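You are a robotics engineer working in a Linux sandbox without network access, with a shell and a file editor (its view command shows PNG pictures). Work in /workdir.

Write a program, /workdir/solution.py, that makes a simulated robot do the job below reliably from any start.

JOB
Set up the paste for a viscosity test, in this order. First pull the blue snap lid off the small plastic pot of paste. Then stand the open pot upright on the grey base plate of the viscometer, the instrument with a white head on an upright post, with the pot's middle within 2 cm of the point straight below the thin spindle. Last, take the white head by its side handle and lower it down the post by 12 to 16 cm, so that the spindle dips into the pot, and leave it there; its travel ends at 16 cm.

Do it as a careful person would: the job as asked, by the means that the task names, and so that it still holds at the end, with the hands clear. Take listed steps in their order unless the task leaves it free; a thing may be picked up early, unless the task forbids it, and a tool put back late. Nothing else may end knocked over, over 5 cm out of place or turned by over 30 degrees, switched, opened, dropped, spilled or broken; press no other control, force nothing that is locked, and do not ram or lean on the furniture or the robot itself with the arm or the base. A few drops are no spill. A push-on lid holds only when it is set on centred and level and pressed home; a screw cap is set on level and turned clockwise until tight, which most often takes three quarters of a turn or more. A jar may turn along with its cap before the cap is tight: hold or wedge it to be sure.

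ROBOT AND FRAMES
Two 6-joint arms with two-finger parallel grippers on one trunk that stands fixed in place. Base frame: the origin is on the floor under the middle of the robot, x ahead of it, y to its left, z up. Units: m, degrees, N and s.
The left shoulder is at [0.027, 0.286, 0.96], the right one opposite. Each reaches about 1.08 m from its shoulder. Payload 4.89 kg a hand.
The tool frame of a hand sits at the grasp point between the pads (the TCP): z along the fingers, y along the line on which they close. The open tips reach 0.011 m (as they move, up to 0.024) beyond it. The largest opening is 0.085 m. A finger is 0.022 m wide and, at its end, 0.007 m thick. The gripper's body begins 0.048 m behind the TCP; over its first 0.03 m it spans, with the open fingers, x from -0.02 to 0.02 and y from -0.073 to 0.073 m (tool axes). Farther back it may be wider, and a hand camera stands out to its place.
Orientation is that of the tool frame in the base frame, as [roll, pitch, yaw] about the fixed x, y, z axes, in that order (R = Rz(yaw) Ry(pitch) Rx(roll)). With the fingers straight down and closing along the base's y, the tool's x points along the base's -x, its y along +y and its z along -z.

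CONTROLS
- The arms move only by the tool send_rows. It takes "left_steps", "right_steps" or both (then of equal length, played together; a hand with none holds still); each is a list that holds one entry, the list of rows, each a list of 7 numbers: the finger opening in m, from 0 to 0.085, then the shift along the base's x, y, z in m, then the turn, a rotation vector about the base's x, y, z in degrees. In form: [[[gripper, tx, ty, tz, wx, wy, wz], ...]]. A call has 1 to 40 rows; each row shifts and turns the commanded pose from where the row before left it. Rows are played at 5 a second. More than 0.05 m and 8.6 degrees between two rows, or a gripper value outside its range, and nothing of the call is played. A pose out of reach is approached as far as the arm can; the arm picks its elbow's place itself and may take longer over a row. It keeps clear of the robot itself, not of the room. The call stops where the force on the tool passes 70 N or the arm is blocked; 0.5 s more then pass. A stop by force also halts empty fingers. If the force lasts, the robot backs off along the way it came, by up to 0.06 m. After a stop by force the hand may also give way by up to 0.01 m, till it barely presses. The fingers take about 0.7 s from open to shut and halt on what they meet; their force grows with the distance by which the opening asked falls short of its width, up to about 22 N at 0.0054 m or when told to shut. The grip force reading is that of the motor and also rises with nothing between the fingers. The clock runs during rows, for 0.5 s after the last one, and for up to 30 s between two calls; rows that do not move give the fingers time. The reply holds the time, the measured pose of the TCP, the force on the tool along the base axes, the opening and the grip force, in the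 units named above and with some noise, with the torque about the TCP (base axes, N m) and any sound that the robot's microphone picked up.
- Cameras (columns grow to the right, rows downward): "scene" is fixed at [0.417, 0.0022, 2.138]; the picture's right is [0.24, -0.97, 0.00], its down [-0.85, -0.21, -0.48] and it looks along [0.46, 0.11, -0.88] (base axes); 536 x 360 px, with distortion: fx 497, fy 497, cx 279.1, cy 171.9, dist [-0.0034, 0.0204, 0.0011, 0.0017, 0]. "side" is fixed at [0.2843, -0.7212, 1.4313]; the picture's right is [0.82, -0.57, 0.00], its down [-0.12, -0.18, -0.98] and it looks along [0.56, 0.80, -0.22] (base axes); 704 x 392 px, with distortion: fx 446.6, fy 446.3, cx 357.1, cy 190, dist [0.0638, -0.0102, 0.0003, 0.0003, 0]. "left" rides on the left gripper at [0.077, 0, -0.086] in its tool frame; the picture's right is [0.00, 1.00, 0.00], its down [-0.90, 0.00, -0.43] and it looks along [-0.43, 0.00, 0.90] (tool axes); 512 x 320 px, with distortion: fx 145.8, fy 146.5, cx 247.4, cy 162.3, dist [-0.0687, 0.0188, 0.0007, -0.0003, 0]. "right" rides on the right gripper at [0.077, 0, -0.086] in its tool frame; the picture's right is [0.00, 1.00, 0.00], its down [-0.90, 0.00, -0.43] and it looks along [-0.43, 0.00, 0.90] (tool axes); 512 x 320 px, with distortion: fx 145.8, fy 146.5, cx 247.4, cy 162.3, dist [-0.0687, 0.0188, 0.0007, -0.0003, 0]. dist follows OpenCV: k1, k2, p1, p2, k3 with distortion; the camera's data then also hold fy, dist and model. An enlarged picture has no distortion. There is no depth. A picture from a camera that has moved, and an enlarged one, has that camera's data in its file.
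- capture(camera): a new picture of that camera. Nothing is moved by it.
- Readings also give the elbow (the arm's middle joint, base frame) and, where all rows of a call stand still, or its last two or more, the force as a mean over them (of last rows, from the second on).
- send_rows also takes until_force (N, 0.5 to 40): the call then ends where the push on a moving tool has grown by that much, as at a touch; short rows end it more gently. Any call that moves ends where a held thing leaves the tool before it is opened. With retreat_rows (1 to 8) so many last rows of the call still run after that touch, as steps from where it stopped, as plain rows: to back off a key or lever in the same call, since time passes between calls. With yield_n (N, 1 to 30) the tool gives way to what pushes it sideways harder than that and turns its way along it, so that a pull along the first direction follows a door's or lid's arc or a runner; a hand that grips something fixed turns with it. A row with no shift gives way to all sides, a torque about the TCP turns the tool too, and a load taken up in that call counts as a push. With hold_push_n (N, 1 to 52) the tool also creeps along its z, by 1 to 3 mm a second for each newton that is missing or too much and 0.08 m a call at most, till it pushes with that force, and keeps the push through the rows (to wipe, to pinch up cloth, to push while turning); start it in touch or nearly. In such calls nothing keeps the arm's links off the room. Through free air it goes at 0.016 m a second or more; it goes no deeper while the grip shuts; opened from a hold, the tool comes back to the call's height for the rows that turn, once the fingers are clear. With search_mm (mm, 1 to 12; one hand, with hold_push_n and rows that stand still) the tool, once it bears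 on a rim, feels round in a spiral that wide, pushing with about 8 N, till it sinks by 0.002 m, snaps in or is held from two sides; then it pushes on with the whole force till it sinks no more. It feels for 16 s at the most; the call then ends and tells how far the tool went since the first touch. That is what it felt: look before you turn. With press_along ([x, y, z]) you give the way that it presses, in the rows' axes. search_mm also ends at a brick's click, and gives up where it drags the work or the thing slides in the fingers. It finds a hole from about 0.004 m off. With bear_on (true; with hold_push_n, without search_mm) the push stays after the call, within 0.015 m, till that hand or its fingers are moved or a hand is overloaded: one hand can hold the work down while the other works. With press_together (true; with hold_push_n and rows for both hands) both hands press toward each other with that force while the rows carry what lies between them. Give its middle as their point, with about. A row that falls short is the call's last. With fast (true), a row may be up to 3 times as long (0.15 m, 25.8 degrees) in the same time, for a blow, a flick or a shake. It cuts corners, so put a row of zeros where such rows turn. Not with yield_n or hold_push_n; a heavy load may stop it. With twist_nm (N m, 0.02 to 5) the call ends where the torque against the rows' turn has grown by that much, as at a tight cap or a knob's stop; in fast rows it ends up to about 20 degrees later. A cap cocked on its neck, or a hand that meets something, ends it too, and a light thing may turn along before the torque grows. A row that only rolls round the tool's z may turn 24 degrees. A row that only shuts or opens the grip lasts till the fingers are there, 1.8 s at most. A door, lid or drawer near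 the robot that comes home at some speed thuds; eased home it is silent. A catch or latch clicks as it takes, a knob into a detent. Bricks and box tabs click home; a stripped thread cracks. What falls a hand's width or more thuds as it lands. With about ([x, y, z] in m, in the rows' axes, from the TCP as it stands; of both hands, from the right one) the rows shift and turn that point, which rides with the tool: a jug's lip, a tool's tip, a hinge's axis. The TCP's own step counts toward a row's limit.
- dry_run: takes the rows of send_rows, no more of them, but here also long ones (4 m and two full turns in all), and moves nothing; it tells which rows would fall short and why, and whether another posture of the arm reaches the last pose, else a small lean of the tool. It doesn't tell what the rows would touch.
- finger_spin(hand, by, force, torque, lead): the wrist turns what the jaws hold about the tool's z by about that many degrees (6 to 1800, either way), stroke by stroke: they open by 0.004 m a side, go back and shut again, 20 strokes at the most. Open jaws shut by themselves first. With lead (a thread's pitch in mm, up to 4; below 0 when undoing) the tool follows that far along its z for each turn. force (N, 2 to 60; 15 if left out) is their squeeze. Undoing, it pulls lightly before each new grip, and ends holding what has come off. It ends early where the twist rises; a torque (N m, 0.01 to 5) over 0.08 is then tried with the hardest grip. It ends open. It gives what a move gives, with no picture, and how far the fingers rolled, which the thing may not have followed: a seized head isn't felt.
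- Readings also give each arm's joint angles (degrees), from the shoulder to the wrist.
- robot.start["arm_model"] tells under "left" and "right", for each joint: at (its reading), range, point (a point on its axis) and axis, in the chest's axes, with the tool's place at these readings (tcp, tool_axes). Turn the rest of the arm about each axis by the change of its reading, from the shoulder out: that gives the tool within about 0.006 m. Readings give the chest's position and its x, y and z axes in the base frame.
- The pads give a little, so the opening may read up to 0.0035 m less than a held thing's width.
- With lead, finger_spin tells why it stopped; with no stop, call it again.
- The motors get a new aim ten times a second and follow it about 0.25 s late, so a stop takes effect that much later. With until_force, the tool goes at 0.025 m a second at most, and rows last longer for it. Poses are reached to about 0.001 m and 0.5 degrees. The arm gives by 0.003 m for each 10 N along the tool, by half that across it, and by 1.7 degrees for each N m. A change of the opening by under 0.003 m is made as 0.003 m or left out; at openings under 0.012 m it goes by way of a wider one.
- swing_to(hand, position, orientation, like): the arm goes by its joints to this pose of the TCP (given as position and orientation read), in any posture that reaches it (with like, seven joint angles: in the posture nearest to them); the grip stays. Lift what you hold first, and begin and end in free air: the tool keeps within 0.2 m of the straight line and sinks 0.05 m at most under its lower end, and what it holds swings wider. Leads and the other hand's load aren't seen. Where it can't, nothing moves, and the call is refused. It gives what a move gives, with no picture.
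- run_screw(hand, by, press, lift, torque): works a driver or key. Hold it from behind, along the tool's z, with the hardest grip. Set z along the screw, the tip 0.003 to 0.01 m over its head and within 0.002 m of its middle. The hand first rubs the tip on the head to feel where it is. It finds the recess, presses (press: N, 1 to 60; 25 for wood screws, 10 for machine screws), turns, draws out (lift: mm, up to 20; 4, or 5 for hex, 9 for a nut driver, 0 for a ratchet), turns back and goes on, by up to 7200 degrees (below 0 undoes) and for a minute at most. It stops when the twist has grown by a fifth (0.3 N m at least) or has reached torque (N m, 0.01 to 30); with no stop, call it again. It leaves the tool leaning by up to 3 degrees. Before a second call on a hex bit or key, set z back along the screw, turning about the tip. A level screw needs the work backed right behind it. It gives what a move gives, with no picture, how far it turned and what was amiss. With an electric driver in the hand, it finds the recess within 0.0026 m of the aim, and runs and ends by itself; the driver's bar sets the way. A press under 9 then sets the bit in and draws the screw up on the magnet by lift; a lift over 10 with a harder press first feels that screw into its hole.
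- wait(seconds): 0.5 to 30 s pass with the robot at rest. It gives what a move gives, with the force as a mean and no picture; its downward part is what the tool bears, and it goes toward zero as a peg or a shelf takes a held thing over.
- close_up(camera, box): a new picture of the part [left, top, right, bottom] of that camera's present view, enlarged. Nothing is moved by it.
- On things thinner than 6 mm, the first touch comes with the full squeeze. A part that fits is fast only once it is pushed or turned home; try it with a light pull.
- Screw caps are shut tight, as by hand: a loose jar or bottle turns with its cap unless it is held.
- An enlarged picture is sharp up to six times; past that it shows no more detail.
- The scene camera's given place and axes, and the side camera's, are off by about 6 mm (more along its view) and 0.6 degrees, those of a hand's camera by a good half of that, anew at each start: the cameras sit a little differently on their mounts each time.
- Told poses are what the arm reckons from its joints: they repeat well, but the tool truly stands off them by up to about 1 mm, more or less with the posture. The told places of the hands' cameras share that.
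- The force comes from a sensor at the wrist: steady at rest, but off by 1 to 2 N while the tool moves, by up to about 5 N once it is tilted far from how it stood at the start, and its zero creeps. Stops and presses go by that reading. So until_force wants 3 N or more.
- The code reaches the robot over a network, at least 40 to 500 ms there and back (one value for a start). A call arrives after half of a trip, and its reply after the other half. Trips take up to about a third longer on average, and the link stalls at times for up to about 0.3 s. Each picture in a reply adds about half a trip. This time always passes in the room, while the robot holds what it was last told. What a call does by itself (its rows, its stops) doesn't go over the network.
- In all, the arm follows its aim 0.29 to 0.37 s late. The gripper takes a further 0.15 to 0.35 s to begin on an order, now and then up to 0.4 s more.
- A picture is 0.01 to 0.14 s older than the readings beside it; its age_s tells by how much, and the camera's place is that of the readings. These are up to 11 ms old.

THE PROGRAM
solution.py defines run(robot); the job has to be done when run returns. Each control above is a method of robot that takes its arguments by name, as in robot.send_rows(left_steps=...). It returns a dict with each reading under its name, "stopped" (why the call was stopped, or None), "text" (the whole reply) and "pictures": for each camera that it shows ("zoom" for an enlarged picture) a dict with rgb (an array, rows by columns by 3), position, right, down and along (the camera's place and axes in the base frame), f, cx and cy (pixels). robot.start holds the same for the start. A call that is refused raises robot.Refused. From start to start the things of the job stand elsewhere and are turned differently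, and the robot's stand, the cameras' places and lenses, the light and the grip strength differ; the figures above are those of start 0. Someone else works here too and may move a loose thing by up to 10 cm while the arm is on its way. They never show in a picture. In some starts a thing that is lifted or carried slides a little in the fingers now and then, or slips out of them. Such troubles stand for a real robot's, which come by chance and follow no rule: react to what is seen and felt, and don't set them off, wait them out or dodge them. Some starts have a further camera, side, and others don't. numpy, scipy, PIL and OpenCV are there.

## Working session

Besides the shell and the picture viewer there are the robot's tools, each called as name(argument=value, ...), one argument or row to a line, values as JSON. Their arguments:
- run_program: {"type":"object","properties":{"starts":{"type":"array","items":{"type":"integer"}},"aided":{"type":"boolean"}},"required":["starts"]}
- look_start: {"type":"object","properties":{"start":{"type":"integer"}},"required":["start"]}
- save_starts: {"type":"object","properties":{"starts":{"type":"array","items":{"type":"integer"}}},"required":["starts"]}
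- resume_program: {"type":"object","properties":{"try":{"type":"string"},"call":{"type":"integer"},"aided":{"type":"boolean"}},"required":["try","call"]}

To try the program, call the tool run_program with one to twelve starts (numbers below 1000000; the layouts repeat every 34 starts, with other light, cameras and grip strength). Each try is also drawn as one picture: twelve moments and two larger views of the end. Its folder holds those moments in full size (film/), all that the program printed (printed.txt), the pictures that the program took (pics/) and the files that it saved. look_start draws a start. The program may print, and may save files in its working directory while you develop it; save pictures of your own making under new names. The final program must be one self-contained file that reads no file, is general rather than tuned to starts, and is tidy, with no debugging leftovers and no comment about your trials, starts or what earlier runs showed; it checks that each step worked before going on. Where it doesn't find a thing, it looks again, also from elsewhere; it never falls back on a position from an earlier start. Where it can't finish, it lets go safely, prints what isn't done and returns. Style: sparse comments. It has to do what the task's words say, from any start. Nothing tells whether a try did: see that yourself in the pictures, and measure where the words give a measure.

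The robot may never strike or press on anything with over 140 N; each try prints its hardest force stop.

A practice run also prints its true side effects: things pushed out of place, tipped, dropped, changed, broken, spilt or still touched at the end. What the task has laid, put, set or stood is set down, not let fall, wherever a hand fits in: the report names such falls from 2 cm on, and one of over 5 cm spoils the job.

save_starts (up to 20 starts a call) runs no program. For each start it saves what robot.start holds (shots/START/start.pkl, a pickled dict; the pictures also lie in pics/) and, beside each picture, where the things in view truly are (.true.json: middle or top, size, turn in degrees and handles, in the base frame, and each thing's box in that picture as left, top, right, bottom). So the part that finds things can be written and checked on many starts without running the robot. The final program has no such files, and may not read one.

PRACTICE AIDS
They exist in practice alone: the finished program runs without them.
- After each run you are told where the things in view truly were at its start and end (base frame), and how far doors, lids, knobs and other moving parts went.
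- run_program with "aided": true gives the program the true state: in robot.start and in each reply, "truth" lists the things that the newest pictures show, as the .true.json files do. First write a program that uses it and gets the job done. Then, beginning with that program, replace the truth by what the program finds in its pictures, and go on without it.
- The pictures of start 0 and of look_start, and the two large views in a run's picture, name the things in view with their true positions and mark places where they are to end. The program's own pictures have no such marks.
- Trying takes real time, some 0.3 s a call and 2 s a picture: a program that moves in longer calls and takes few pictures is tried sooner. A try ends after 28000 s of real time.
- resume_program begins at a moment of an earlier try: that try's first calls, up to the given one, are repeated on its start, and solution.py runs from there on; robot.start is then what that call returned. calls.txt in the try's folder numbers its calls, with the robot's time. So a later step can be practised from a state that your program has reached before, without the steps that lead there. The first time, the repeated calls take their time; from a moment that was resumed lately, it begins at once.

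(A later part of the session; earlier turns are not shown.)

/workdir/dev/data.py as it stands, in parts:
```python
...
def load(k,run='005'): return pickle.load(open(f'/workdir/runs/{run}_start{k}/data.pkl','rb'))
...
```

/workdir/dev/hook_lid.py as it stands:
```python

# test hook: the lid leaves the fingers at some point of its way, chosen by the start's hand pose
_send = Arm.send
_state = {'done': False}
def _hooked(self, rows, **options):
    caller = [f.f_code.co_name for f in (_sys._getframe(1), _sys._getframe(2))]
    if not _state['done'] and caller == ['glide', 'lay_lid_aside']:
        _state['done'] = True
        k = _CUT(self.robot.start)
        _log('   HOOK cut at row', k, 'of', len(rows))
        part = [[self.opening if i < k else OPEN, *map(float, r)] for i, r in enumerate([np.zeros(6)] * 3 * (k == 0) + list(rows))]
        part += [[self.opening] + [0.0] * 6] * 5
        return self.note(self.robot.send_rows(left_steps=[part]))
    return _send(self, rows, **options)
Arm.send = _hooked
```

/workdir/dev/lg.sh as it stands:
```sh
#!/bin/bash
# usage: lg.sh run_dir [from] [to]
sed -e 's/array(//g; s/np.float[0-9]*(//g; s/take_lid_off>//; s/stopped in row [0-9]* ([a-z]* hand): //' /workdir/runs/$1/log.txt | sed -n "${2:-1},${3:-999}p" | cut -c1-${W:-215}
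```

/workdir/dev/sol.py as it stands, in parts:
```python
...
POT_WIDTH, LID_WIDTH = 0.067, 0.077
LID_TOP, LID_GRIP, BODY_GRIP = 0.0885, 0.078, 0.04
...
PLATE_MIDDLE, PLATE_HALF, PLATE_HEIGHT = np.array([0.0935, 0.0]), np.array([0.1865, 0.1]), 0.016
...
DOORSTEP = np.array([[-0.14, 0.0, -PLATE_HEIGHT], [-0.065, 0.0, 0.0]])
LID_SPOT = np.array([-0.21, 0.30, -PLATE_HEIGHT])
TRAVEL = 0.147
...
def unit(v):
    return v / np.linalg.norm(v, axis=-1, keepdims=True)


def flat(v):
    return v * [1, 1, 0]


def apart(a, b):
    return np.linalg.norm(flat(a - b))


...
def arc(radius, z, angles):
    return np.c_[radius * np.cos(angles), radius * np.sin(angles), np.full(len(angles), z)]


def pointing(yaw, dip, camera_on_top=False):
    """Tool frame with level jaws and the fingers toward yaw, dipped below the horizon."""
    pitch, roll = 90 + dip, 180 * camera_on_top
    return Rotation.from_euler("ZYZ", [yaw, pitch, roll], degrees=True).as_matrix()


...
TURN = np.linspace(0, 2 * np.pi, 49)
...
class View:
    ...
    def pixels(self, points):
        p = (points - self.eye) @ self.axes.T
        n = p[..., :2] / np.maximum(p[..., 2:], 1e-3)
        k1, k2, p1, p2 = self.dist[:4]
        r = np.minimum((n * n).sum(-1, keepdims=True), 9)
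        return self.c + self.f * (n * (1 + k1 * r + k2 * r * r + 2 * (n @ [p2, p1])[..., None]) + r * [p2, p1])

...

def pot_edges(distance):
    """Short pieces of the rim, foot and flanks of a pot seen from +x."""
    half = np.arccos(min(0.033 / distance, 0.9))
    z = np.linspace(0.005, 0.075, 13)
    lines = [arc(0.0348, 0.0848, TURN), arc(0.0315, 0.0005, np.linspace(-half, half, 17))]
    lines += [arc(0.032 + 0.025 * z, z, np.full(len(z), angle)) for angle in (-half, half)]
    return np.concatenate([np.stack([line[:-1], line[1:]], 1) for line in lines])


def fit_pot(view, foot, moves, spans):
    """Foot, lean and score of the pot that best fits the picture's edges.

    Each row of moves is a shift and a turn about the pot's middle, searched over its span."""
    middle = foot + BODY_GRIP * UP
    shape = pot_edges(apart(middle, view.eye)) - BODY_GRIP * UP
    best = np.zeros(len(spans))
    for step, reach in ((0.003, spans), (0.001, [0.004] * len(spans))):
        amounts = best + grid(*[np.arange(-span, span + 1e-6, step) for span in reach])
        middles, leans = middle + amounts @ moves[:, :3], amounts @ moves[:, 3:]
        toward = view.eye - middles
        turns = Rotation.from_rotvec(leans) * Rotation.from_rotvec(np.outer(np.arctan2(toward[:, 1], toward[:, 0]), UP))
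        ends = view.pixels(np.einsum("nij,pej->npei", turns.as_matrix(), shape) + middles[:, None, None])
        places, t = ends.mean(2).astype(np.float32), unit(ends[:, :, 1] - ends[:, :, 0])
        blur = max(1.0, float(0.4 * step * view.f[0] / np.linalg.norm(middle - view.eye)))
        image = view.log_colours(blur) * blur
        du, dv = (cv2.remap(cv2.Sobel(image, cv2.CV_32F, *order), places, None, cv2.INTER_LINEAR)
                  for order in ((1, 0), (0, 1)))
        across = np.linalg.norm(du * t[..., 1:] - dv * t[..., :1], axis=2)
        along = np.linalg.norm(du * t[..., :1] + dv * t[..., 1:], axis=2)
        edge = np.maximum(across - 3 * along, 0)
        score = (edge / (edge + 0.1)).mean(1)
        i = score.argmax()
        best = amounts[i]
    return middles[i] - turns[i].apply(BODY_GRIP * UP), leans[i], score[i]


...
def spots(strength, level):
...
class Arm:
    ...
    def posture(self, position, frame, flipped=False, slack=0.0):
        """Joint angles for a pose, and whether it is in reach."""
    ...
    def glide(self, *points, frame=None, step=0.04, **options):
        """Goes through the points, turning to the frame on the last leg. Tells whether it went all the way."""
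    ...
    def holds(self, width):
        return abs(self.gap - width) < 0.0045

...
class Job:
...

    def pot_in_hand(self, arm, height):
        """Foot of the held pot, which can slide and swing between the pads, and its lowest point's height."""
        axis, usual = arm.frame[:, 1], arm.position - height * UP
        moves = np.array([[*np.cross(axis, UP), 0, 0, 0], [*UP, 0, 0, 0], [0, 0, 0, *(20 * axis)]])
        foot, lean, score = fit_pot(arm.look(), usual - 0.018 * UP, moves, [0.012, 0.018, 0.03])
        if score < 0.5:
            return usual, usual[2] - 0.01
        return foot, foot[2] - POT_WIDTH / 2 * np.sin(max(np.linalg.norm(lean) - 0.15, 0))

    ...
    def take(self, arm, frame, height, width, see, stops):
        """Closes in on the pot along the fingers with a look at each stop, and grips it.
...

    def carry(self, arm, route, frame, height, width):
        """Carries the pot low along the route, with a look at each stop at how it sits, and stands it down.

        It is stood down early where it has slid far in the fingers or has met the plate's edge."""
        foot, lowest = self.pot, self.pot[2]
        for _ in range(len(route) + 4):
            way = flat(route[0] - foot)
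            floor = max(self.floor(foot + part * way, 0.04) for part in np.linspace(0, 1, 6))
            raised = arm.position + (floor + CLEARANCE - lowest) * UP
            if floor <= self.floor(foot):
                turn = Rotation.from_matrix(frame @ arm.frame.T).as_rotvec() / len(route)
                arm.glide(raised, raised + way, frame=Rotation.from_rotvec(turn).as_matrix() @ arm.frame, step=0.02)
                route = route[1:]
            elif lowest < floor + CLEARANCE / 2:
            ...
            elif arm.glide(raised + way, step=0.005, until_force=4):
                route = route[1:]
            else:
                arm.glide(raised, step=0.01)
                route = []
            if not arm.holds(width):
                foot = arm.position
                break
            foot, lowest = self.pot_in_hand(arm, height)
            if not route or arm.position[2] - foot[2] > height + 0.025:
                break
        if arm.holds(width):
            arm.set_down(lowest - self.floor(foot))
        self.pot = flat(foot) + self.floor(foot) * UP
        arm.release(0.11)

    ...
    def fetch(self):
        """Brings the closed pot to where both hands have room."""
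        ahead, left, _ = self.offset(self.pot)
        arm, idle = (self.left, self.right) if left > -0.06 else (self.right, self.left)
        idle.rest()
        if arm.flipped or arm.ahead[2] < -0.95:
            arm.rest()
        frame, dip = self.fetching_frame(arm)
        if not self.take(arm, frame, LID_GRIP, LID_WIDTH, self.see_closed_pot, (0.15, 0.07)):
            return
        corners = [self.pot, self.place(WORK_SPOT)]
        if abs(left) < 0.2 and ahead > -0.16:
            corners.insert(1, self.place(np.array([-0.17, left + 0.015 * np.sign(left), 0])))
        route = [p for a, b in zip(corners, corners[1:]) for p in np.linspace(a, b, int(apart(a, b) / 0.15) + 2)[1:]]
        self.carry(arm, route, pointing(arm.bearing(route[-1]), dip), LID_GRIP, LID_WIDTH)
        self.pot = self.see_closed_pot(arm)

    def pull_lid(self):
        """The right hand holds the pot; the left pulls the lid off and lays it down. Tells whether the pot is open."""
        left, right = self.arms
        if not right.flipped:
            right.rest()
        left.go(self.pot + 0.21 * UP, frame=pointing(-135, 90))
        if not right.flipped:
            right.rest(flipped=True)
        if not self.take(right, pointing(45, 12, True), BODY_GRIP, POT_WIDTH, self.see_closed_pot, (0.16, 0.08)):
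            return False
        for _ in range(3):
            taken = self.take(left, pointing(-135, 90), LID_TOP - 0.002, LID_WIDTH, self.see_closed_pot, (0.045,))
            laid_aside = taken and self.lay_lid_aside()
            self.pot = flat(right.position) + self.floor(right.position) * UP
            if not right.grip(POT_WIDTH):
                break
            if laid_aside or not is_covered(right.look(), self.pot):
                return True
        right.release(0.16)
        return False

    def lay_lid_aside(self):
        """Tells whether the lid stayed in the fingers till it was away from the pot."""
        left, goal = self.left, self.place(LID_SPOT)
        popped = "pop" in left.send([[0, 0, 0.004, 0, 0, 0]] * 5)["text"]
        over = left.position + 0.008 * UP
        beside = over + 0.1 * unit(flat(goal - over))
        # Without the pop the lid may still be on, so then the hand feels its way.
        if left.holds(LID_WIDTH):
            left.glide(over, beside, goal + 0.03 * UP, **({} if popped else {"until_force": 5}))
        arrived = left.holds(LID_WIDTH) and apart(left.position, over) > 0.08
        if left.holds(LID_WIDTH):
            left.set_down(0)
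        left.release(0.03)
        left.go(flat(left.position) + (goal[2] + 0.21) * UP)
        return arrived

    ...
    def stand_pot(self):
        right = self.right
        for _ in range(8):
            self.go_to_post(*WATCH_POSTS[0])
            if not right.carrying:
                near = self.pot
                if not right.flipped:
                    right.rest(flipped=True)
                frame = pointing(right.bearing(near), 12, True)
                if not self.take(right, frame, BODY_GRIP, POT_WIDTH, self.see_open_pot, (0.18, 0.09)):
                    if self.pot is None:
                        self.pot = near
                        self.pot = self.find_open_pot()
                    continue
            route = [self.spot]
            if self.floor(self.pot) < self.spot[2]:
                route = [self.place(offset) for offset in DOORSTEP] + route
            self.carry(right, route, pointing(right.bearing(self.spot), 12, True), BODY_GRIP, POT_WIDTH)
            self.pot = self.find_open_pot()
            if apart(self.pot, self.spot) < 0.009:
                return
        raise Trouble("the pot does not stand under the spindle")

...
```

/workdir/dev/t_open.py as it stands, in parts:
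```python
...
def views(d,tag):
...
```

```bash
cd /workdir && for r in 011_start4 011_start9; do echo $r; W=210 dev/lg.sh $r | grep -B2 -A32 HOOK; done; W=210 dev/lg.sh 011_start1 | grep -A8 HOOK
```

```text
011_start4
37 t66.4 take>grip>fingers l [0.722, 0.101, 0.9191] F [-0.9, 1.5, 1.8] g 0.078 cup=[0.721, 0.099, 0.873]/0 lid=[0.721, 0.099, 0.914]/0  
38 t68.6 pull_lid>lay_lid_aside l [0.7223, 0.1003, 0.9385] F [-0.2, 0.2, -0.8] g 0.078 cup=[0.72, 0.1, 0.873]/0 lid=[0.721, 0.099, 0.934]/0  ['heard: pop']
   HOOK cut at row 0 of 7
39 t73.6 pull_lid>lay_lid_aside l [0.7394, 0.2495, 0.8595] F [0.0, 0.1, 0.3] g 0.0664 cup=[0.721, 0.1, 0.873]/0 lid=[0.72, 0.1, 0.915]/0  
40 t75.9 lay_lid_aside>release>fingers l [0.7394, 0.2495, 0.8595] F [0.3, 0.1, 0.0] g 0.0852 cup=[0.721, 0.1, 0.873]/0 lid=[0.72, 0.1, 0.915]/0  
41 t77.5 pull_lid>lay_lid_aside>release l [0.7392, 0.2495, 0.8892] F [0.3, 0.0, -1.1] g 0.0852 cup=[0.72, 0.1, 0.873]/0 lid=[0.72, 0.1, 0.915]/0  
42 t79.5 pull_lid>lay_lid_aside l [0.7392, 0.2491, 1.0397] F [-0.5, 0.2, -1.0] g 0.0852 cup=[0.72, 0.1, 0.873]/0 lid=[0.72, 0.1, 0.915]/0  
43 t81.1 pull_lid>grip>fingers r [0.7213, 0.1001, 0.8721] F [0.1, -0.6, 1.3] g 0.068 cup=[0.72, 0.1, 0.873]/0 lid=[0.72, 0.1, 0.915]/0  
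44 pull_lid>look capture right cup=[0.72, 0.1, 0.873]/0 lid=[0.72, 0.1, 0.915]/0
45 t83.5 pull_lid>take l [0.7207, 0.1001, 0.9602] F [-0.1, 0.5, -0.7] g 0.0852 cup=[0.721, 0.1, 0.873]/0 lid=[0.72, 0.1, 0.915]/0  
46 take>see_closed_pot>look close_up left cup=[0.721, 0.1, 0.873]/0 lid=[0.72, 0.1, 0.915]/0
       find_lids -> [[0.7216, 0.1007, 0.9214]), [0.7214, 0.1004, 0.921 ]), [0.721 , 0.1   , 0.9199])]
47 t86.6 pull_lid>take l [0.7225, 0.1007, 0.9194] F [0.6, 0.2, -0.3] g 0.0852 cup=[0.72, 0.1, 0.873]/0 lid=[0.72, 0.1, 0.915]/0  
48 t89.0 take>grip>fingers l [0.7223, 0.1007, 0.9197] F [0.3, 0.7, 1.0] g 0.0784 cup=[0.721, 0.1, 0.873]/0 lid=[0.721, 0.099, 0.916]/1  
49 t91.2 pull_lid>lay_lid_aside l [0.7222, 0.1006, 0.9395] F [0.1, 0.1, -0.8] g 0.0784 cup=[0.72, 0.1, 0.873]/0 lid=[0.721, 0.099, 0.935]/1  
50 t99.2 pull_lid>lay_lid_aside l [0.7388, 0.2366, 0.8812] F [-0.2, 0.0, -0.3] g 0.0664 cup=[0.72, 0.1, 0.873]/0 lid=[0.738, 0.227, 0.835]/0 STOP the held thing left the tool; the commanded pose is now the meas
51 t101.4 lay_lid_aside>release>fingers l [0.7387, 0.2367, 0.881] F [-0.2, -0.2, -0.3] g 0.0852 cup=[0.72, 0.1, 0.873]/0 lid=[0.738, 0.227, 0.835]/0  
52 t103.0 pull_lid>lay_lid_aside>release l [0.7385, 0.2371, 0.9114] F [0.0, 0.0, -1.0] g 0.0852 cup=[0.72, 0.1, 0.873]/0 lid=[0.738, 0.227, 0.835]/0  
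53 t105.0 pull_lid>lay_lid_aside l [0.7384, 0.2368, 1.0393] F [0.1, 0.4, -0.8] g 0.0852 cup=[0.72, 0.1, 0.873]/0 lid=[0.738, 0.227, 0.835]/0  
54 t106.6 pull_lid>grip>fingers r [0.7213, 0.1001, 0.8721] F [0.7, -0.5, 1.2] g 0.068 cup=[0.72, 0.1, 0.873]/0 lid=[0.738, 0.227, 0.835]/0  
55 pull_lid>look capture right cup=[0.72, 0.1, 0.873]/0 lid=[0.738, 0.227, 0.835]/0
56 t110.6 stand_pot>go_to_post l [0.6796, 0.1978, 1.2005] F [0.2, 0.3, -0.9] g 0.0852 cup=[0.72, 0.1, 0.873]/0 lid=[0.738, 0.227, 0.835]/0  
57 t113.8 stand_pot>carry r [0.8113, -0.0513, 0.8858] F [-0.3, -0.1, -0.8] g 0.0684 cup=[0.81, -0.052, 0.873]/0 lid=[0.738, 0.227, 0.835]/0  
58 carry>pot_in_hand>look capture right cup=[0.81, -0.052, 0.873]/0 lid=[0.738, 0.227, 0.835]/0
       fit_pot -> ([ 0.8111, -0.0514,  0.8328]), [ 0.0121, -0.0159, -0.0001]), 0.6950882085469167))
59 t115.6 stand_pot>carry r [0.8112, -0.0511, 0.9128] F [-0.3, 0.3, -0.7] g 0.0684 cup=[0.81, -0.052, 0.9]/0 lid=[0.738, 0.227, 0.835]/0  
60 carry>pot_in_hand>look capture right cup=[0.81, -0.052, 0.9]/0 lid=[0.738, 0.227, 0.835]/0
       fit_pot -> ([ 0.8104, -0.0517,  0.8608]), [-0.,  0.,  0.]), 0.68579724527442))
61 t120.4 stand_pot>carry r [0.8868, -0.0496, 0.9108] F [0.1, -0.2, -0.2] g 0.0684 cup=[0.885, -0.05, 0.898]/0 lid=[0.738, 0.227, 0.835]/0  
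62 carry>pot_in_hand>look capture right cup=[0.885, -0.05, 0.898]/0 lid=[0.738, 0.227, 0.835]/0
       fit_pot -> ([ 0.886 , -0.0502,  0.8588]), [-0.,  0.,  0.]), 0.6607259291278346))
63 t123.0 stand_pot>carry r [0.9515, -0.0495, 0.9112] F [0.0, -0.7, 0.5] g 0.0684 cup=[0.95, -0.05, 0.898]/0 lid=[0.738, 0.227, 0.835]/0  
64 carry>pot_in_hand>look capture right cup=[0.95, -0.05, 0.898]/0 lid=[0.738, 0.227, 0.835]/0
       fit_pot -> ([ 0.9473, -0.0513,  0.8582]), [-0.0153,  0.037 , -0.0001]), 0.6525232307337715))
65 t125.3 stand_pot>carry>set_down r [0.9514, -0.0494, 0.902] F [-0.6, -0.7, 2.0] g 0.0684 cup=[0.95, -0.05, 0.889]/0 lid=[0.738, 0.227, 0.835]/0 STOP the force on the tool changed by as much as was asked; the 
011_start9
52 t95.5 take>grip>fingers l [0.72, 0.1004, 0.9181] F [0.8, -0.8, 1.2] g 0.0775 cup=[0.719, 0.1, 0.873]/0 lid=[0.719, 0.1, 0.914]/0  
53 t97.7 pull_lid>lay_lid_aside l [0.7197, 0.1005, 0.9378] F [0.1, -0.2, -0.6] g 0.0775 cup=[0.719, 0.1, 0.873]/0 lid=[0.719, 0.1, 0.934]/0  ['heard: pop']
   HOOK cut at row 1 of 7
54 t101.8 pull_lid>lay_lid_aside l [0.7408, 0.2483, 0.8606] F [-0.8, 0.3, -0.1] g 0.0663 cup=[0.719, 0.1, 0.873]/0 lid=[0.722, 0.125, 0.916]/14  
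55 t104.1 lay_lid_aside>release>fingers l [0.7408, 0.2484, 0.8606] F [-0.6, 0.1, -0.3] g 0.0853 cup=[0.719, 0.1, 0.873]/0 lid=[0.722, 0.125, 0.916]/14  
56 t105.7 pull_lid>lay_lid_aside>release l [0.7406, 0.2482, 0.891] F [-0.7, -0.8, -1.0] g 0.0853 cup=[0.719, 0.1, 0.873]/0 lid=[0.722, 0.125, 0.916]/14  
57 t107.8 pull_lid>lay_lid_aside l [0.7411, 0.2489, 1.04] F [-0.2, 0.2, -0.2] g 0.0853 cup=[0.719, 0.1, 0.873]/0 lid=[0.722, 0.125, 0.916]/14  
58 t109.5 pull_lid>grip>fingers r [0.7207, 0.1015, 0.8696] F [0.1, -2.7, -1.8] g 0.0673 cup=[0.719, 0.1, 0.873]/0 lid=[0.722, 0.125, 0.916]/14  
59 pull_lid>look capture right cup=[0.719, 0.1, 0.873]/0 lid=[0.722, 0.125, 0.916]/14
60 t112.1 pull_lid>take l [0.7207, 0.1008, 0.962] F [0.0, 0.8, -0.4] g 0.0853 cup=[0.719, 0.1, 0.873]/0 lid=[0.722, 0.125, 0.916]/14  
61 take>see_closed_pot>look close_up left cup=[0.719, 0.1, 0.873]/0 lid=[0.722, 0.125, 0.916]/14
       find_lids -> [[0.7203, 0.1204, 0.9166]), [0.7221, 0.1234, 0.9213]), [0.7223, 0.1235, 0.922 ])]
62 t115.2 pull_lid>take l [0.7206, 0.117, 0.9259] F [-1.3, 0.3, 1.0] g 0.0853 cup=[0.719, 0.1, 0.873]/0 lid=[0.722, 0.125, 0.916]/16 STOP the force on the tool changed by as much as was asked; the commanded pos
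63 t116.9 take>release>fingers l [0.7205, 0.1167, 0.9261] F [-0.7, 0.6, 0.5] g 0.0853 cup=[0.719, 0.1, 0.873]/0 lid=[0.722, 0.125, 0.916]/16  
64 t118.6 pull_lid>take>release l [0.7198, 0.1163, 0.9704] F [-0.1, -0.3, -0.4] g 0.0853 cup=[0.719, 0.1, 0.873]/0 lid=[0.722, 0.125, 0.916]/14  
65 take>see_closed_pot>look close_up left cup=[0.719, 0.1, 0.873]/0 lid=[0.722, 0.125, 0.916]/14
       find_lids -> [[0.7228, 0.1241, 0.9226]), [0.7229, 0.1243, 0.9232]), [0.7219, 0.1219, 0.919 ])]
66 t120.6 pull_lid>grip>fingers r [0.7207, 0.1016, 0.8696] F [-0.2, -2.5, -2.3] g 0.0673 cup=[0.719, 0.1, 0.873]/0 lid=[0.722, 0.125, 0.916]/14  
67 pull_lid>look capture right cup=[0.719, 0.1, 0.873]/0 lid=[0.722, 0.125, 0.916]/14
68 t122.4 pull_lid>take l [0.7207, 0.1019, 0.9626] F [-0.4, 0.9, -0.1] g 0.0853 cup=[0.719, 0.1, 0.873]/0 lid=[0.722, 0.125, 0.916]/14  
69 take>see_closed_pot>look close_up left cup=[0.719, 0.1, 0.873]/0 lid=[0.722, 0.125, 0.916]/14
       find_lids -> [[0.7222, 0.1234, 0.9213]), [0.7207, 0.1208, 0.9171]), [0.7225, 0.1239, 0.9222])]
70 t125.6 pull_lid>take l [0.7219, 0.1202, 0.9259] F [0.3, 0.6, -0.1] g 0.0853 cup=[0.719, 0.1, 0.873]/0 lid=[0.722, 0.125, 0.916]/14 STOP the force on the tool changed by as much as was asked; the commanded po
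71 t127.2 take>release>fingers l [0.7218, 0.1201, 0.926] F [0.6, 0.7, -0.2] g 0.0853 cup=[0.719, 0.1, 0.873]/0 lid=[0.722, 0.125, 0.916]/14  
72 t128.9 pull_lid>take>release l [0.7216, 0.1202, 0.971] F [-0.2, 0.5, -0.2] g 0.0853 cup=[0.719, 0.1, 0.873]/0 lid=[0.722, 0.125, 0.916]/14  
73 take>see_closed_pot>look close_up left cup=[0.719, 0.1, 0.873]/0 lid=[0.722, 0.125, 0.916]/14
       find_lids -> [[0.7228, 0.1248, 0.9238]), [0.7227, 0.1245, 0.923 ]), [0.7216, 0.1223, 0.9194])]
74 t130.9 pull_lid>grip>fingers r [0.7207, 0.1015, 0.8696] F [0.4, -3.1, -1.8] g 0.0673 cup=[0.719, 0.1, 0.873]/0 lid=[0.722, 0.125, 0.916]/14  
75 pull_lid>look capture right cup=[0.719, 0.1, 0.873]/0 lid=[0.722, 0.125, 0.916]/14
76 t133.6 pull_lid>release>fingers r [0.7207, 0.1015, 0.8696] F [0.6, -3.6, -1.9] g 0.0853 cup=[0.719, 0.1, 0.873]/0 lid=[0.722, 0.125, 0.916]/14  
77 t136.2 pull_lid>release r [0.6102, -0.0086, 0.9019] F [1.1, -2.9, -2.0] g 0.0853 cup=[0.719, 0.1, 0.873]/0 lid=[0.722, 0.125, 0.916]/14  
78 t137.9 pull_lid l [0.7208, 0.1013, 1.0403] F [-0.1, -0.2, -0.8] g 0.0853 cup=[0.719, 0.1, 0.873]/0 lid=[0.722, 0.125, 0.916]/14  
79 take>see_closed_pot>look close_up right cup=[0.719, 0.1, 0.873]/0 lid=[0.722, 0.125, 0.916]/14
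       find_lids -> []
80 take>see_closed_pot>look capture right cup=[0.719, 0.1, 0.873]/0 lid=[0.722, 0.125, 0.916]/14
   HOOK cut at row 2 of 7
39 t83.4 pull_lid>lay_lid_aside l [0.7408, 0.2998, 0.8602] F [-0.6, -0.1, 0.4] g 0.0664 cup=[0.721, 0.15, 0.873]/0 lid=[0.735, 0.249, 0.835]/180  
40 t85.6 lay_lid_aside>release>fingers l [0.7408, 0.2998, 0.8602] F [-0.5, 0.0, 0.0] g 0.0853 cup=[0.721, 0.15, 0.873]/0 lid=[0.735, 0.249, 0.835]/180  
41 t87.5 pull_lid>lay_lid_aside>release l [0.7407, 0.2997, 0.8899] F [-0.3, 0.0, -0.4] g 0.0853 cup=[0.721, 0.15, 0.873]/0 lid=[0.735, 0.249, 0.835]/180  
42 t89.7 pull_lid>lay_lid_aside l [0.7408, 0.2995, 1.0394] F [-0.1, 0.3, -0.5] g 0.0853 cup=[0.721, 0.15, 0.873]/0 lid=[0.735, 0.249, 0.835]/180  
43 t91.5 pull_lid>grip>fingers r [0.7223, 0.1499, 0.8698] F [-5.3, 4.5, 2.6] g 0.0676 cup=[0.721, 0.15, 0.873]/0 lid=[0.735, 0.249, 0.835]/180  
44 pull_lid>look capture right cup=[0.721, 0.15, 0.873]/0 lid=[0.735, 0.249, 0.835]/180
45 t96.2 stand_pot>go_to_post l [0.6807, 0.2504, 1.2007] F [-2.7, -0.2, 2.1] g 0.0853 cup=[0.721, 0.15, 0.873]/0 lid=[0.735, 0.249, 0.835]/180  
46 t99.6 stand_pot>carry r [0.8114, -0.0, 0.8837] F [-5.1, 4.9, 1.5] g 0.0676 cup=[0.81, 0.0, 0.886]/0 lid=[0.735, 0.249, 0.835]/180  
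```

```bash
cd /workdir && python dev/ev.py 011 && cat > dev/t_spot.py <<'EOF'
import sys,pickle,json,glob,numpy as np,cv2
sys.path.insert(0,'dev'); import sol
tiles=[]
for k in range(34):
    s=pickle.load(open(f'shots/{k}/start.pkl','rb')); v=sol.View(s['pictures']['scene'])
    T=json.load(open(sorted(glob.glob(f'shots/{k}/pics/*scene.true.json'))[0])); T=T if isinstance(T,list) else T['things']
    S=np.array([t for t in T if t['name']=='viscometer base'][0].get('top',None) or [t for t in T if t['name']=='viscometer base'][0]['centre'])
    im=s['pictures']['scene']['rgb'].copy()
    for o,c in (((-0.23,0.15,-0.016),(0,255,0)),((-0.125,0.255,-0.016),(255,0,255))):
        p=v.pixels(S+np.array(o)+sol.arc(0.045,0,sol.TURN)); cv2.polylines(im,[p.astype(np.int32)],True,c,1)
    u,w=v.pixels(S+[0,0.25,0]).astype(int)
    im=cv2.copyMakeBorder(im,100,100,130,130,0)[w+100-70:w+100+90,u+130-125:u+130+125]
    cv2.putText(im,str(k),(2,12),0,0.45,(255,255,0),1); tiles.append(im)
tiles+= [tiles[0]*0]*(36-len(tiles))
cv2.imwrite('dev/spots.png',np.vstack([np.hstack(tiles[i:i+6]) for i in range(0,36,6)])[:,:,::-1])
class A(sol.Arm):
    def __init__(s,side): s.side=side
a=A(1)
for sy in (0,-0.05,-0.1,-0.15):
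    for z in (0.84,0.95,1.04):
        print(sy,z,a.posture(np.array([0.825,sy+0.255,z]),sol.pointing(-135,90)))
EOF
python dev/t_spot.py
```

```text
011_start1 72 39:lidtilt180 40:lidtilt180 41:lidtilt180 42:lidtilt180 43:lidtilt180 44:lidtilt180 45:lidtilt180 46:lidtilt180 47:lidtilt180 48:lidtilt180 49:lidtilt180 50:lidtilt180 51:lidtilt180 52:lidtilt180 53:lidtilt180 54:lidtilt180 55:lidtilt180 56:lidtilt180 57:lidtilt180 58:lidtilt180 59:lidtilt180 60:lidtilt180 61:lidtilt180 62:lidtilt180 63:lidtilt180 64:lidtilt180 65:lidtilt180 66:lidtilt180 67:lidtilt180 68:lidtilt180 69:lidtilt180 70:lidtilt180 71:lidtilt180 72:lidtilt180
011_start4 83 50:STOP take_lid_off>pull_lid>lay_lid_aside 57:slider-14 59:slider-14 61:slider-14 63:slider-14 65:slider-14
011_start9 109 21:slidel-15 23:STOP take_lid_off>fetch>carry 23:slidel-26 54:lidtilt14 55:lidtilt14 56:lidtilt14 57:lidtilt14 58:lidtilt14 59:lidtilt14 60:lidtilt14 61:lidtilt14 62:STOP take_lid_off>pull_lid>take 62:lidtilt16 63:lidtilt16 64:lidtilt14 65:lidtilt14 66:lidtilt14 67:lidtilt14 68:lidtilt14 69:lidtilt14 70:STOP take_lid_off>pull_lid>take 70:lidtilt14 71:lidtilt14 72:lidtilt14 73:lidtilt14 74:lidtilt14 75:lidtilt14 76:lidtilt14 77:lidtilt14 78:lidtilt14 79:lidtilt14 80:lidtilt14 81:lidtilt14
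0 0.84 (array([   2.31235461,   47.78787324,    0.        ,   66.87094583,
        114.65881906,   90.        , -132.68764539]), np.True_)
0 0.95 (array([   2.31235461,   42.56756448,    0.        ,   59.35813251,
        101.92569699,   90.        , -132.68764539]), np.True_)
0 1.04 (array([   2.31235461,   41.03786274,    0.        ,   48.75272155,
         89.7905843 ,   90.        , -132.68764539]), np.True_)
-0.05 0.84 (array([   5.98960789,   49.44601902,    0.        ,   63.73721238,
        113.1832314 ,   90.        , -129.01039211]), np.True_)
-0.05 0.95 (array([   5.98960789,   44.48077779,    0.        ,   55.98875542,
        100.46953321,   90.        , -129.01039211]), np.True_)
-0.05 1.04 (array([   5.98960789,   43.29836598,    0.        ,   44.84675884,
         88.14512482,   90.        , -129.01039211]), np.True_)
-0.1 0.84 (array([   9.57925174,   51.59726764,    0.        ,   59.64143805,
        111.23870569,   90.        , -125.42074826]), np.True_)
-0.1 0.95 (array([   9.57925174,   46.98278189,    0.        ,   51.51742616,
         98.50020805,   90.        , -125.42074826]), np.True_)
-0.1 1.04 (array([   9.57925174,   46.34215872,    0.        ,   39.47370337,
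         85.8158621 ,   90.        , -125.42074826]), np.True_)
-0.15 0.84 (array([  13.05888848,   54.30925561,    0.        ,   54.43225321,
        108.74150883,   90.        , -121.94111152]), np.True_)
-0.15 0.95 (array([  13.05888848,   50.18524403,    0.        ,   45.69066271,
         95.87590674,   90.        , -121.94111152]), np.True_)
-0.15 1.04 (array([  13.05888848,   50.46723122,    0.        ,   31.9866261 ,
         82.45385732,   90.        , -121.94111152]), np.True_)
```

View /workdir/dev/spots.png

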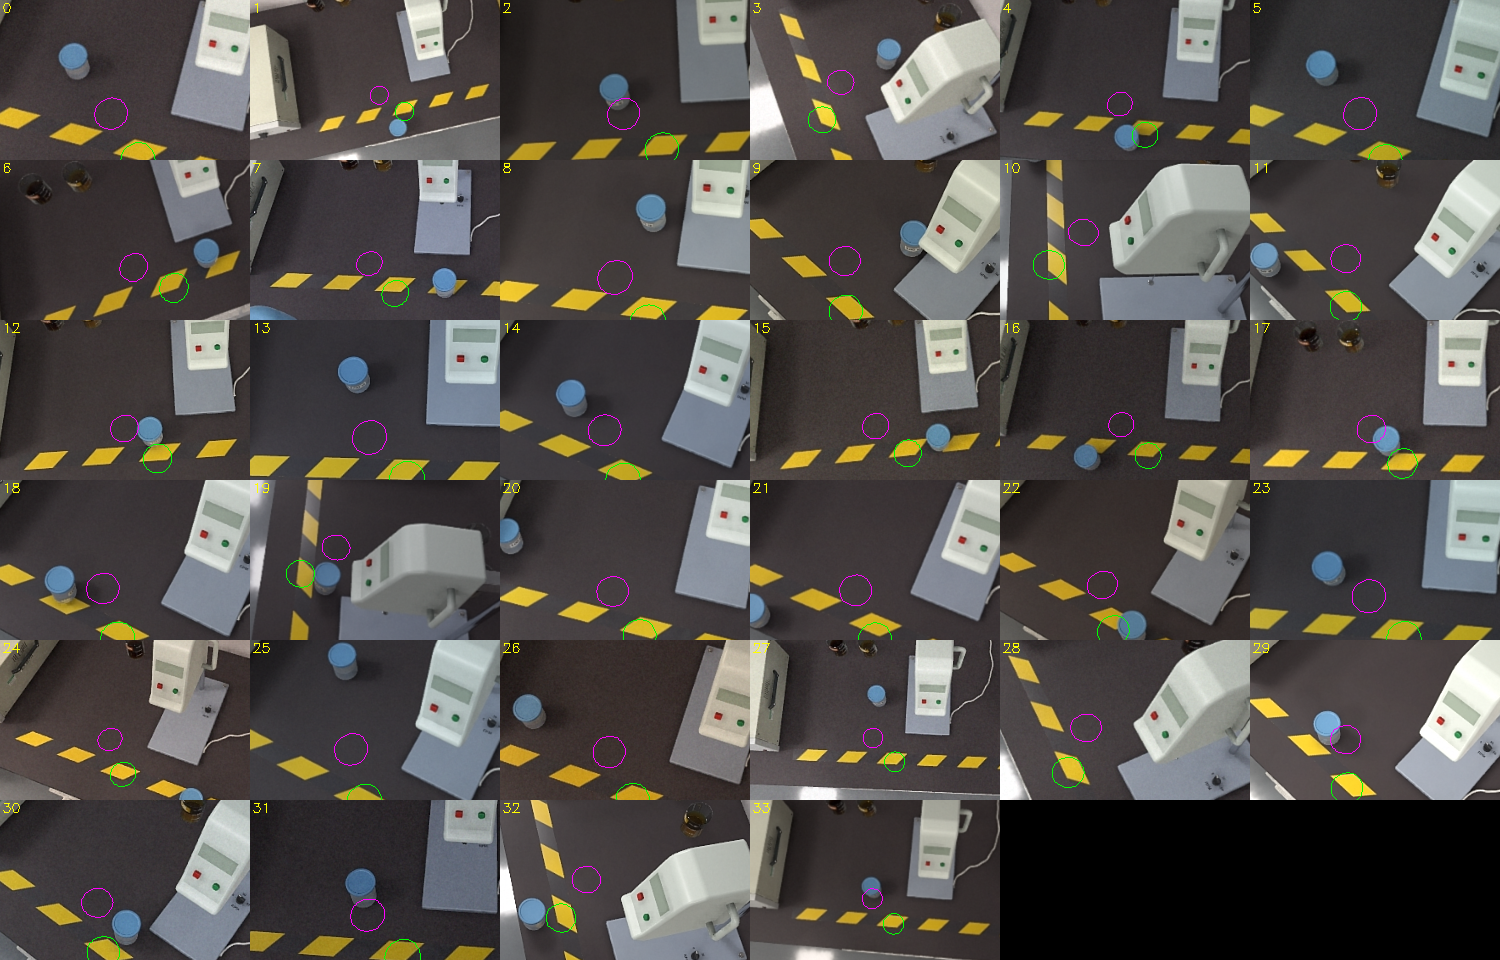

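```bash
cd /workdir && W=230 dev/lg.sh 011_start9 | sed -n '/^13 /,/^40 /p'
```

```text
13 search_closed_pot>fixed_views capture scene cup=[0.995, 0.1, 0.873]/0
       find_lids -> []
14 search_closed_pot>fixed_views capture side cup=[0.995, 0.1, 0.873]/0
       find_lids -> [[0.976 , 0.0672, 0.9409]), [1.0667, 0.1826, 0.8558]), [1.0079, 0.1076, 0.911 ])]
15 t25.1 fetch>take l [0.929, 0.122, 1.0396] F [-1.4, -0.6, -0.7] g 0.0853 cup=[0.995, 0.1, 0.873]/0 lid=[0.995, 0.1, 0.914]/0  
16 take>see_closed_pot>look close_up left cup=[0.995, 0.1, 0.873]/0 lid=[0.995, 0.1, 0.914]/0
       find_lids -> [[0.9955, 0.0995, 0.9187]), [0.9968, 0.099 , 0.9173]), [0.9986, 0.0984, 0.9155])]
17 t27.2 fetch>take l [0.9626, 0.1111, 0.9687] F [-1.0, -0.5, -0.4] g 0.0853 cup=[0.995, 0.1, 0.873]/0 lid=[0.995, 0.1, 0.914]/0  
18 take>see_closed_pot>look close_up left cup=[0.995, 0.1, 0.873]/0 lid=[0.995, 0.1, 0.914]/0
       find_lids -> [[0.9957, 0.0994, 0.9183]), [0.9969, 0.099 , 0.9173]), [0.9987, 0.0983, 0.916 ])]
19 t31.7 fetch>take l [0.9956, 0.0992, 0.9078] F [-1.4, -0.5, -0.9] g 0.0853 cup=[0.995, 0.1, 0.873]/0 lid=[0.995, 0.1, 0.914]/0  
20 t33.8 take>grip>fingers l [0.9955, 0.0991, 0.9081] F [-1.4, -0.4, 0.2] g 0.0768 cup=[0.995, 0.099, 0.873]/0 lid=[0.995, 0.099, 0.914]/0  
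21 t36.4 fetch>carry l [0.8883, 0.1058, 0.9234] F [0.8, -0.7, 0.8] g 0.0768 cup=[0.892, 0.105, 0.873]/0 lid=[0.892, 0.104, 0.914]/0  
22 carry>pot_in_hand>look capture left cup=[0.892, 0.105, 0.873]/0 lid=[0.892, 0.104, 0.914]/0
       fit_pot -> ([0.8928, 0.1041, 0.8327]), [-0.0433, -0.1119,  0.0005]), 0.754127568245163))
23 t38.9 fetch>carry l [0.789, 0.1129, 0.9341] F [0.0, -0.9, -1.7] g 0.0677 cup=[0.828, 0.1, 0.873]/0 lid=[0.828, 0.1, 0.914]/0 STOP the held thing left the tool; the commanded pose is now the measured one 
24 t40.8 carry>release>fingers l [0.789, 0.113, 0.9345] F [-0.3, -1.1, -0.8] g 0.0853 cup=[0.828, 0.1, 0.873]/0 lid=[0.828, 0.1, 0.914]/0  
25 t43.1 fetch>carry>release l [0.7381, 0.1338, 1.0299] F [-0.7, -0.5, -1.1] g 0.0853 cup=[0.828, 0.1, 0.873]/0 lid=[0.828, 0.1, 0.914]/0  
26 fetch>see_closed_pot>look close_up left cup=[0.828, 0.1, 0.873]/0 lid=[0.828, 0.1, 0.914]/0
       find_lids -> [[0.8298, 0.0995, 0.918 ]), [0.8281, 0.1002, 0.9195]), [0.8324, 0.0984, 0.9158])]
27 t44.9 fetch>take l [0.7608, 0.1288, 1.0369] F [-0.9, -0.3, -0.8] g 0.0847 cup=[0.828, 0.1, 0.873]/0 lid=[0.828, 0.1, 0.914]/0  
28 take>see_closed_pot>look close_up left cup=[0.828, 0.1, 0.873]/0 lid=[0.828, 0.1, 0.914]/0
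       find_lids -> [[0.8284, 0.1003, 0.9189]), [0.8295, 0.0998, 0.9177]), [0.8314, 0.099 , 0.9158])]
29 t46.9 fetch>take l [0.7958, 0.1132, 0.9688] F [-0.1, -0.5, -0.8] g 0.0847 cup=[0.828, 0.1, 0.873]/0 lid=[0.828, 0.1, 0.914]/0  
30 take>see_closed_pot>look close_up left cup=[0.828, 0.1, 0.873]/0 lid=[0.828, 0.1, 0.914]/0
       find_lids -> [[0.8299, 0.0996, 0.9174]), [0.8288, 0.1   , 0.9182]), [0.8317, 0.0988, 0.916 ])]
31 t51.4 fetch>take l [0.8301, 0.1003, 0.9073] F [-0.7, -0.9, -1.5] g 0.0847 cup=[0.828, 0.1, 0.873]/0 lid=[0.828, 0.1, 0.914]/0  
32 t53.9 take>grip>fingers l [0.83, 0.1003, 0.9077] F [-1.0, -0.7, -0.7] g 0.0775 cup=[0.829, 0.101, 0.873]/0 lid=[0.829, 0.101, 0.914]/0  
33 t56.0 fetch>carry l [0.7812, 0.1145, 0.9228] F [-0.2, -0.6, -1.9] g 0.0775 cup=[0.78, 0.115, 0.888]/0 lid=[0.78, 0.115, 0.929]/0  
34 carry>pot_in_hand>look capture left cup=[0.78, 0.115, 0.888]/0 lid=[0.78, 0.115, 0.929]/0
       fit_pot -> ([0.7809, 0.1146, 0.8311]), [ 0.1405,  0.3096, -0.    ]), 0.6159910928189031))
35 t58.7 fetch>carry l [0.7204, 0.0983, 0.943] F [-0.5, -0.6, -1.9] g 0.0775 cup=[0.719, 0.099, 0.908]/0 lid=[0.719, 0.099, 0.95]/0  
36 carry>pot_in_hand>look capture left cup=[0.719, 0.099, 0.908]/0 lid=[0.719, 0.099, 0.95]/0
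       fit_pot -> ([0.7203, 0.0983, 0.8496]), [ 0.1567,  0.3241, -0.0011]), 0.5882329862370739))
37 t62.8 fetch>carry>set_down l [0.7207, 0.0984, 0.9076] F [-0.4, -0.9, -0.2] g 0.0775 cup=[0.719, 0.099, 0.873]/0 lid=[0.719, 0.099, 0.914]/0 STOP the force on the tool changed by as much as was asked; the commanded pose now l 
38 t64.8 carry>release>fingers l [0.7207, 0.0984, 0.9076] F [-0.6, -0.6, -1.1] g 0.0853 cup=[0.719, 0.099, 0.873]/0 lid=[0.719, 0.099, 0.914]/0  
39 t67.1 fetch>carry>release l [0.6708, 0.1223, 1.0034] F [-0.3, -0.9, -1.4] g 0.0853 cup=[0.719, 0.099, 0.873]/0 lid=[0.719, 0.099, 0.914]/0  
40 fetch>see_closed_pot>look close_up left cup=[0.719, 0.099, 0.873]/0 lid=[0.719, 0.099, 0.914]/0
```

```bash
cd /workdir && cat > dev/t_hand2.py <<'EOF'
import sys, glob, numpy as np
sys.path.insert(0,'dev')
import sol
from t_open import views
from multiprocessing import Pool
from scipy.spatial.transform import Rotation
np.set_printoptions(precision=0, suppress=True, linewidth=200)
UP=sol.UP; orig=sol.pot_edges
def lid_edges(r,zt,zmax):
    def f(distance):
        half = np.arccos(min(0.033 / distance, 0.9))
        z = np.linspace(0.005, zmax, 13)
        lines = [sol.arc(r, zt, sol.TURN), sol.arc(0.0315, 0.0005, np.linspace(-half, half, 17))]
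        lines += [sol.arc(0.032 + 0.025 * z, z, np.full(len(z), angle)) for angle in (-half, half)]
        return np.concatenate([np.stack([line[:-1], line[1:]], 1) for line in lines])
    return f
def one(d):
    rows=[]
    for e,v in views(d,'pot_in_hand'):
        h=e['cam']; pos=np.array(e['st'][h+'_position']); fr=Rotation.from_euler('xyz',e['st'][h+'_orientation'],degrees=True).as_matrix()
        if fr[2,2]>-0.4: continue
        axis,usual=fr[:,1],pos-sol.LID_GRIP*UP
        moves=np.array([[*np.cross(axis,UP),0,0,0],[*UP,0,0,0],[0,0,0,*(20*axis)]])
        true=np.array(e['T']['mixing cup']['centre'])-0.043*UP
        out=[]
        for m in (orig,lid_edges(0.038,0.088,0.075)):
            sol.pot_edges=m
            f,l,s=sol.fit_pot(v,usual-0.018*UP,moves,[0.012,0.018,0.03])
            out.append([*(1000*(f-true)),np.degrees(l@axis),s])
        rows.append((d[5:],e['n'],out))
    return rows
if __name__=='__main__':
    with Pool(2) as p: R=sum(p.map(one,sorted(glob.glob('runs/00[789]_*')+glob.glob('runs/01*_*'))),[])
    A=np.array([r[2] for r in R])
    np.set_printoptions(precision=2)
    for j in range(A.shape[1]): print(j,len(A),'mean',A[:,j].mean(0),'min',A[:,j].min(0),'max',A[:,j].max(0))
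    for r in R:
        if np.abs(np.array(r[2])[:,2]).max()>5: print(r[0],r[1],np.array(r[2]))
EOF
python dev/t_hand2.py
```

```text
0 65 mean [-1.39  0.05  0.4  -3.14  0.7 ] min [ -8.42  -2.43 -15.44  -8.02   0.59] max [ 1.33  2.49  5.63 20.63  0.86]
1 65 mean [-1.35  0.08 -1.22 -0.76  0.7 ] min [-10.41  -2.36  -8.99  -8.02   0.62] max [ 4.28  3.38  3.09 17.19  0.8 ]
008_start44 25 [[-2.09  0.57  2.49 -6.88  0.67]
 [ 0.26 -0.57 -5.73 -3.44  0.62]]
008_start45 23 [[-1.14  0.75 -0.03 -3.44  0.69]
 [ 2.64 -1.09 -5.07 -2.29  0.67]]
008_start46 21 [[-1.58 -0.12  1.29 -6.88  0.67]
 [ 0.8  -1.19 -5.93 -3.44  0.64]]
008_start47 21 [[ 0.83 -0.96  3.19 -6.88  0.73]
 [ 3.74 -1.73 -8.09 -1.15  0.65]]
009_start50 21 [[ 1.1  -0.48 -6.19 -1.15  0.62]
 [-3.5  -0.61 -0.19  1.15  0.67]]
009_start52 21 [[ 1.28 -0.55  2.29 -6.88  0.66]
 [ 4.28 -0.8  -8.99 -1.15  0.64]]
010_start55 21 [[-4.31 -2.43 -8.91 17.19  0.59]
 [-1.76 -0.8  -0.69  1.15  0.73]]
010_start55 23 [[ -3.48   0.08 -11.57  18.33   0.65]
 [ -0.91   0.14  -1.4   -5.73   0.69]]
010_start55 25 [[ -2.19   1.45 -11.67  18.33   0.63]
 [ -2.37   1.57  -0.69   1.15   0.7 ]]
010_start58 23 [[-1.93 -0.76  5.63 -2.29  0.75]
 [-1.47 -0.37  1.61  1.15  0.72]]
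010_start59 28 [[ 1.33 -0.6  -5.49 -1.15  0.71]
 [-2.52  1.54 -0.47  2.29  0.73]]
011_start9 34 [[  0.89  -0.36 -13.91  19.48   0.62]
 [  2.47  -1.08  -5.13  -3.44   0.65]]
011_start9 36 [[  1.32  -0.65 -15.44  20.63   0.59]
 [ -2.02   0.95   0.01   1.15   0.68]]
```

```bash
cd /workdir && sed -i 's/for m in (orig,lid_edges(0.038,0.088,0.075)):/for m in (lid_edges(0.038,0.088,0.075),lid_edges(0.0385,0.0865,0.075),lid_edges(0.0375,0.0885,0.075),lid_edges(0.0385,0.0848,0.075),lid_edges(0.037,0.0875,0.075)):/; s/if np.abs(np.array(r\[2\])\[:,2\]).max()>5/if False/' dev/t_hand2.py && sed -i "s/'min',A/'sd',A[:,j].std(0),'min',A/" dev/t_hand2.py && python dev/t_hand2.py
```

```text
0 65 mean [-1.35  0.08 -1.22 -0.76  0.7 ] sd [2.52 1.17 2.44 4.34 0.04] min [-10.41  -2.36  -8.99  -8.02   0.62] max [ 4.28  3.38  3.09 17.19  0.8 ]
1 65 mean [-1.08  0.04 -0.75 -2.38  0.69] sd [2.02 0.98 2.92 3.95 0.04] min [-7.15 -1.85 -9.5  -6.88  0.6 ] max [ 2.49  3.56  3.1  12.61  0.78]
2 65 mean [-1.06  0.11 -1.48 -1.25  0.71] sd [2.47 1.17 2.35 3.62 0.04] min [-10.4   -2.58  -8.99  -8.02   0.6 ] max [ 3.29  3.5   3.31 12.61  0.8 ]
3 65 mean [-1.41  0.3  -0.2  -2.03  0.69] sd [1.96 0.98 3.32 3.93 0.04] min [-7.92 -2.36 -7.5  -6.88  0.6 ] max [ 1.49  4.05  4.99 12.61  0.8 ]
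4 65 mean [-1.07  0.12 -0.56 -1.96  0.71] sd [2.26 1.18 2.12 2.85 0.04] min [-6.73 -3.75 -6.13 -6.88  0.65] max [2.96 2.32 3.5  5.73 0.81]
```

```bash
cd /workdir && python - <<'EOF'
s=open('dev/sol.py').read()
def rep(a,b,n=1):
    global s
    assert s.count(a)==n,(s.count(a),a)
    s=s.replace(a,b)
rep("def pot_edges(distance):","def pot_edges(distance, closed):")
rep("""    lines = [arc(0.0348, 0.0848, TURN), arc(0.0315""","""    rim = arc(0.037, 0.0875, TURN) if closed else arc(0.0348, 0.0848, TURN)
    lines = [rim, arc(0.0315""")
rep("def fit_pot(view, foot, moves, spans):","def fit_pot(view, foot, moves, spans, closed=False):")
rep("pot_edges(apart(middle, view.eye))","pot_edges(apart(middle, view.eye), closed)")
rep("def pot_in_hand(self, arm, height):","def pot_in_hand(self, arm, height, closed):")
rep("moves, [0.012, 0.018, 0.03])","moves, [0.012, 0.018, 0.03], closed)")
rep("def carry(self, arm, route, frame, height, width):","def carry(self, arm, route, frame, closed):")
rep("""        foot, lowest = self.pot, self.pot[2]
""","""        height, width = (LID_GRIP, LID_WIDTH) if closed else (BODY_GRIP, POT_WIDTH)
        foot, lowest = self.pot, self.pot[2]
""")
rep("self.pot_in_hand(arm, height)","self.pot_in_hand(arm, height, closed)")
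rep("dip), LID_GRIP, LID_WIDTH)\n        self.pot","dip), closed=True)\n        self.pot")
rep("12, True), BODY_GRIP, POT_WIDTH)\n            self.pot","12, True), closed=False)\n            self.pot")
rep("LID_SPOT = np.array([-0.21, 0.30, -PLATE_HEIGHT])","LID_SPOT = np.array([-0.125, 0.255, -PLATE_HEIGHT])")
rep("""        for _ in range(3):
            taken = self.take(left, pointing(-135, 90), LID_TOP - 0.002, LID_WIDTH, self.see_closed_pot, (0.045,))
""","""        # A lid that has fallen back askew may only be reached with the jaws turned.
        for yaw in (-135, -135, -135, -100, -170):
            taken = self.take(left, pointing(yaw, 90), LID_TOP - 0.002, LID_WIDTH, self.see_closed_pot, (0.045,))
""")
a=s.index("        over = left.position + 0.008 * UP"); b=s.index("        arrived = left.holds")
s=s[:a]+'''        over, away = left.position + 0.008 * UP, unit(flat(goal - left.position))
        # Without the pop the lid may still be on, so then the hand first feels whether it is free.
        free = popped or left.glide(over + 0.01 * away, step=0.005, until_force=5)
        if free and left.holds(LID_WIDTH):
            left.glide(over + 0.01 * away, over + 0.1 * away, goal + 0.03 * UP)
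'''+s[b:]
open('dev/sol.py','w').write(s)
EOF
sed -n '/def pull_lid/,/# -- The three/p' dev/sol.py
python - <<'EOF'
s=open('/workdir/dev/hook_lid.py').read()
s=s.replace("caller == ['glide', 'lay_lid_aside']:","caller == ['glide', 'lay_lid_aside'] and len(rows) > 5:")
open('/workdir/dev/hook_lid.py','w').write(s)
EOF
cat dev/sol.py dev/harness.py dev/hook_lid.py > solution.py; cat >> solution.py <<'EOF'
def _CUT(start):
    return 1
EOF
```

```text
    def pull_lid(self):
        """The right hand holds the pot; the left pulls the lid off and lays it down. Tells whether the pot is open."""
        left, right = self.arms
        if not right.flipped:
            right.rest()
        left.go(self.pot + 0.21 * UP, frame=pointing(-135, 90))
        if not right.flipped:
            right.rest(flipped=True)
        if not self.take(right, pointing(45, 12, True), BODY_GRIP, POT_WIDTH, self.see_closed_pot, (0.16, 0.08)):
            return False
        # A lid that has fallen back askew may only be reached with the jaws turned.
        for yaw in (-135, -135, -135, -100, -170):
            taken = self.take(left, pointing(yaw, 90), LID_TOP - 0.002, LID_WIDTH, self.see_closed_pot, (0.045,))
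            laid_aside = taken and self.lay_lid_aside()
            self.pot = flat(right.position) + self.floor(right.position) * UP
            if not right.grip(POT_WIDTH):
                break
            if laid_aside or not is_covered(right.look(), self.pot):
                return True
        right.release(0.16)
        return False

    def lay_lid_aside(self):
        """Tells whether the lid stayed in the fingers till it was away from the pot."""
        left, goal = self.left, self.place(LID_SPOT)
        popped = "pop" in left.send([[0, 0, 0.004, 0, 0, 0]] * 5)["text"]
        over, away = left.position + 0.008 * UP, unit(flat(goal - left.position))
        # Without the pop the lid may still be on, so then the hand first feels whether it is free.
        free = popped or left.glide(over + 0.01 * away, step=0.005, until_force=5)
        if free and left.holds(LID_WIDTH):
            left.glide(over + 0.01 * away, over + 0.1 * away, goal + 0.03 * UP)
        arrived = left.holds(LID_WIDTH) and apart(left.position, over) > 0.08
        if left.holds(LID_WIDTH):
            left.set_down(0)
        left.release(0.03)
        left.go(flat(left.position) + (goal[2] + 0.21) * UP)
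        return arrived

    # -- The three steps
```

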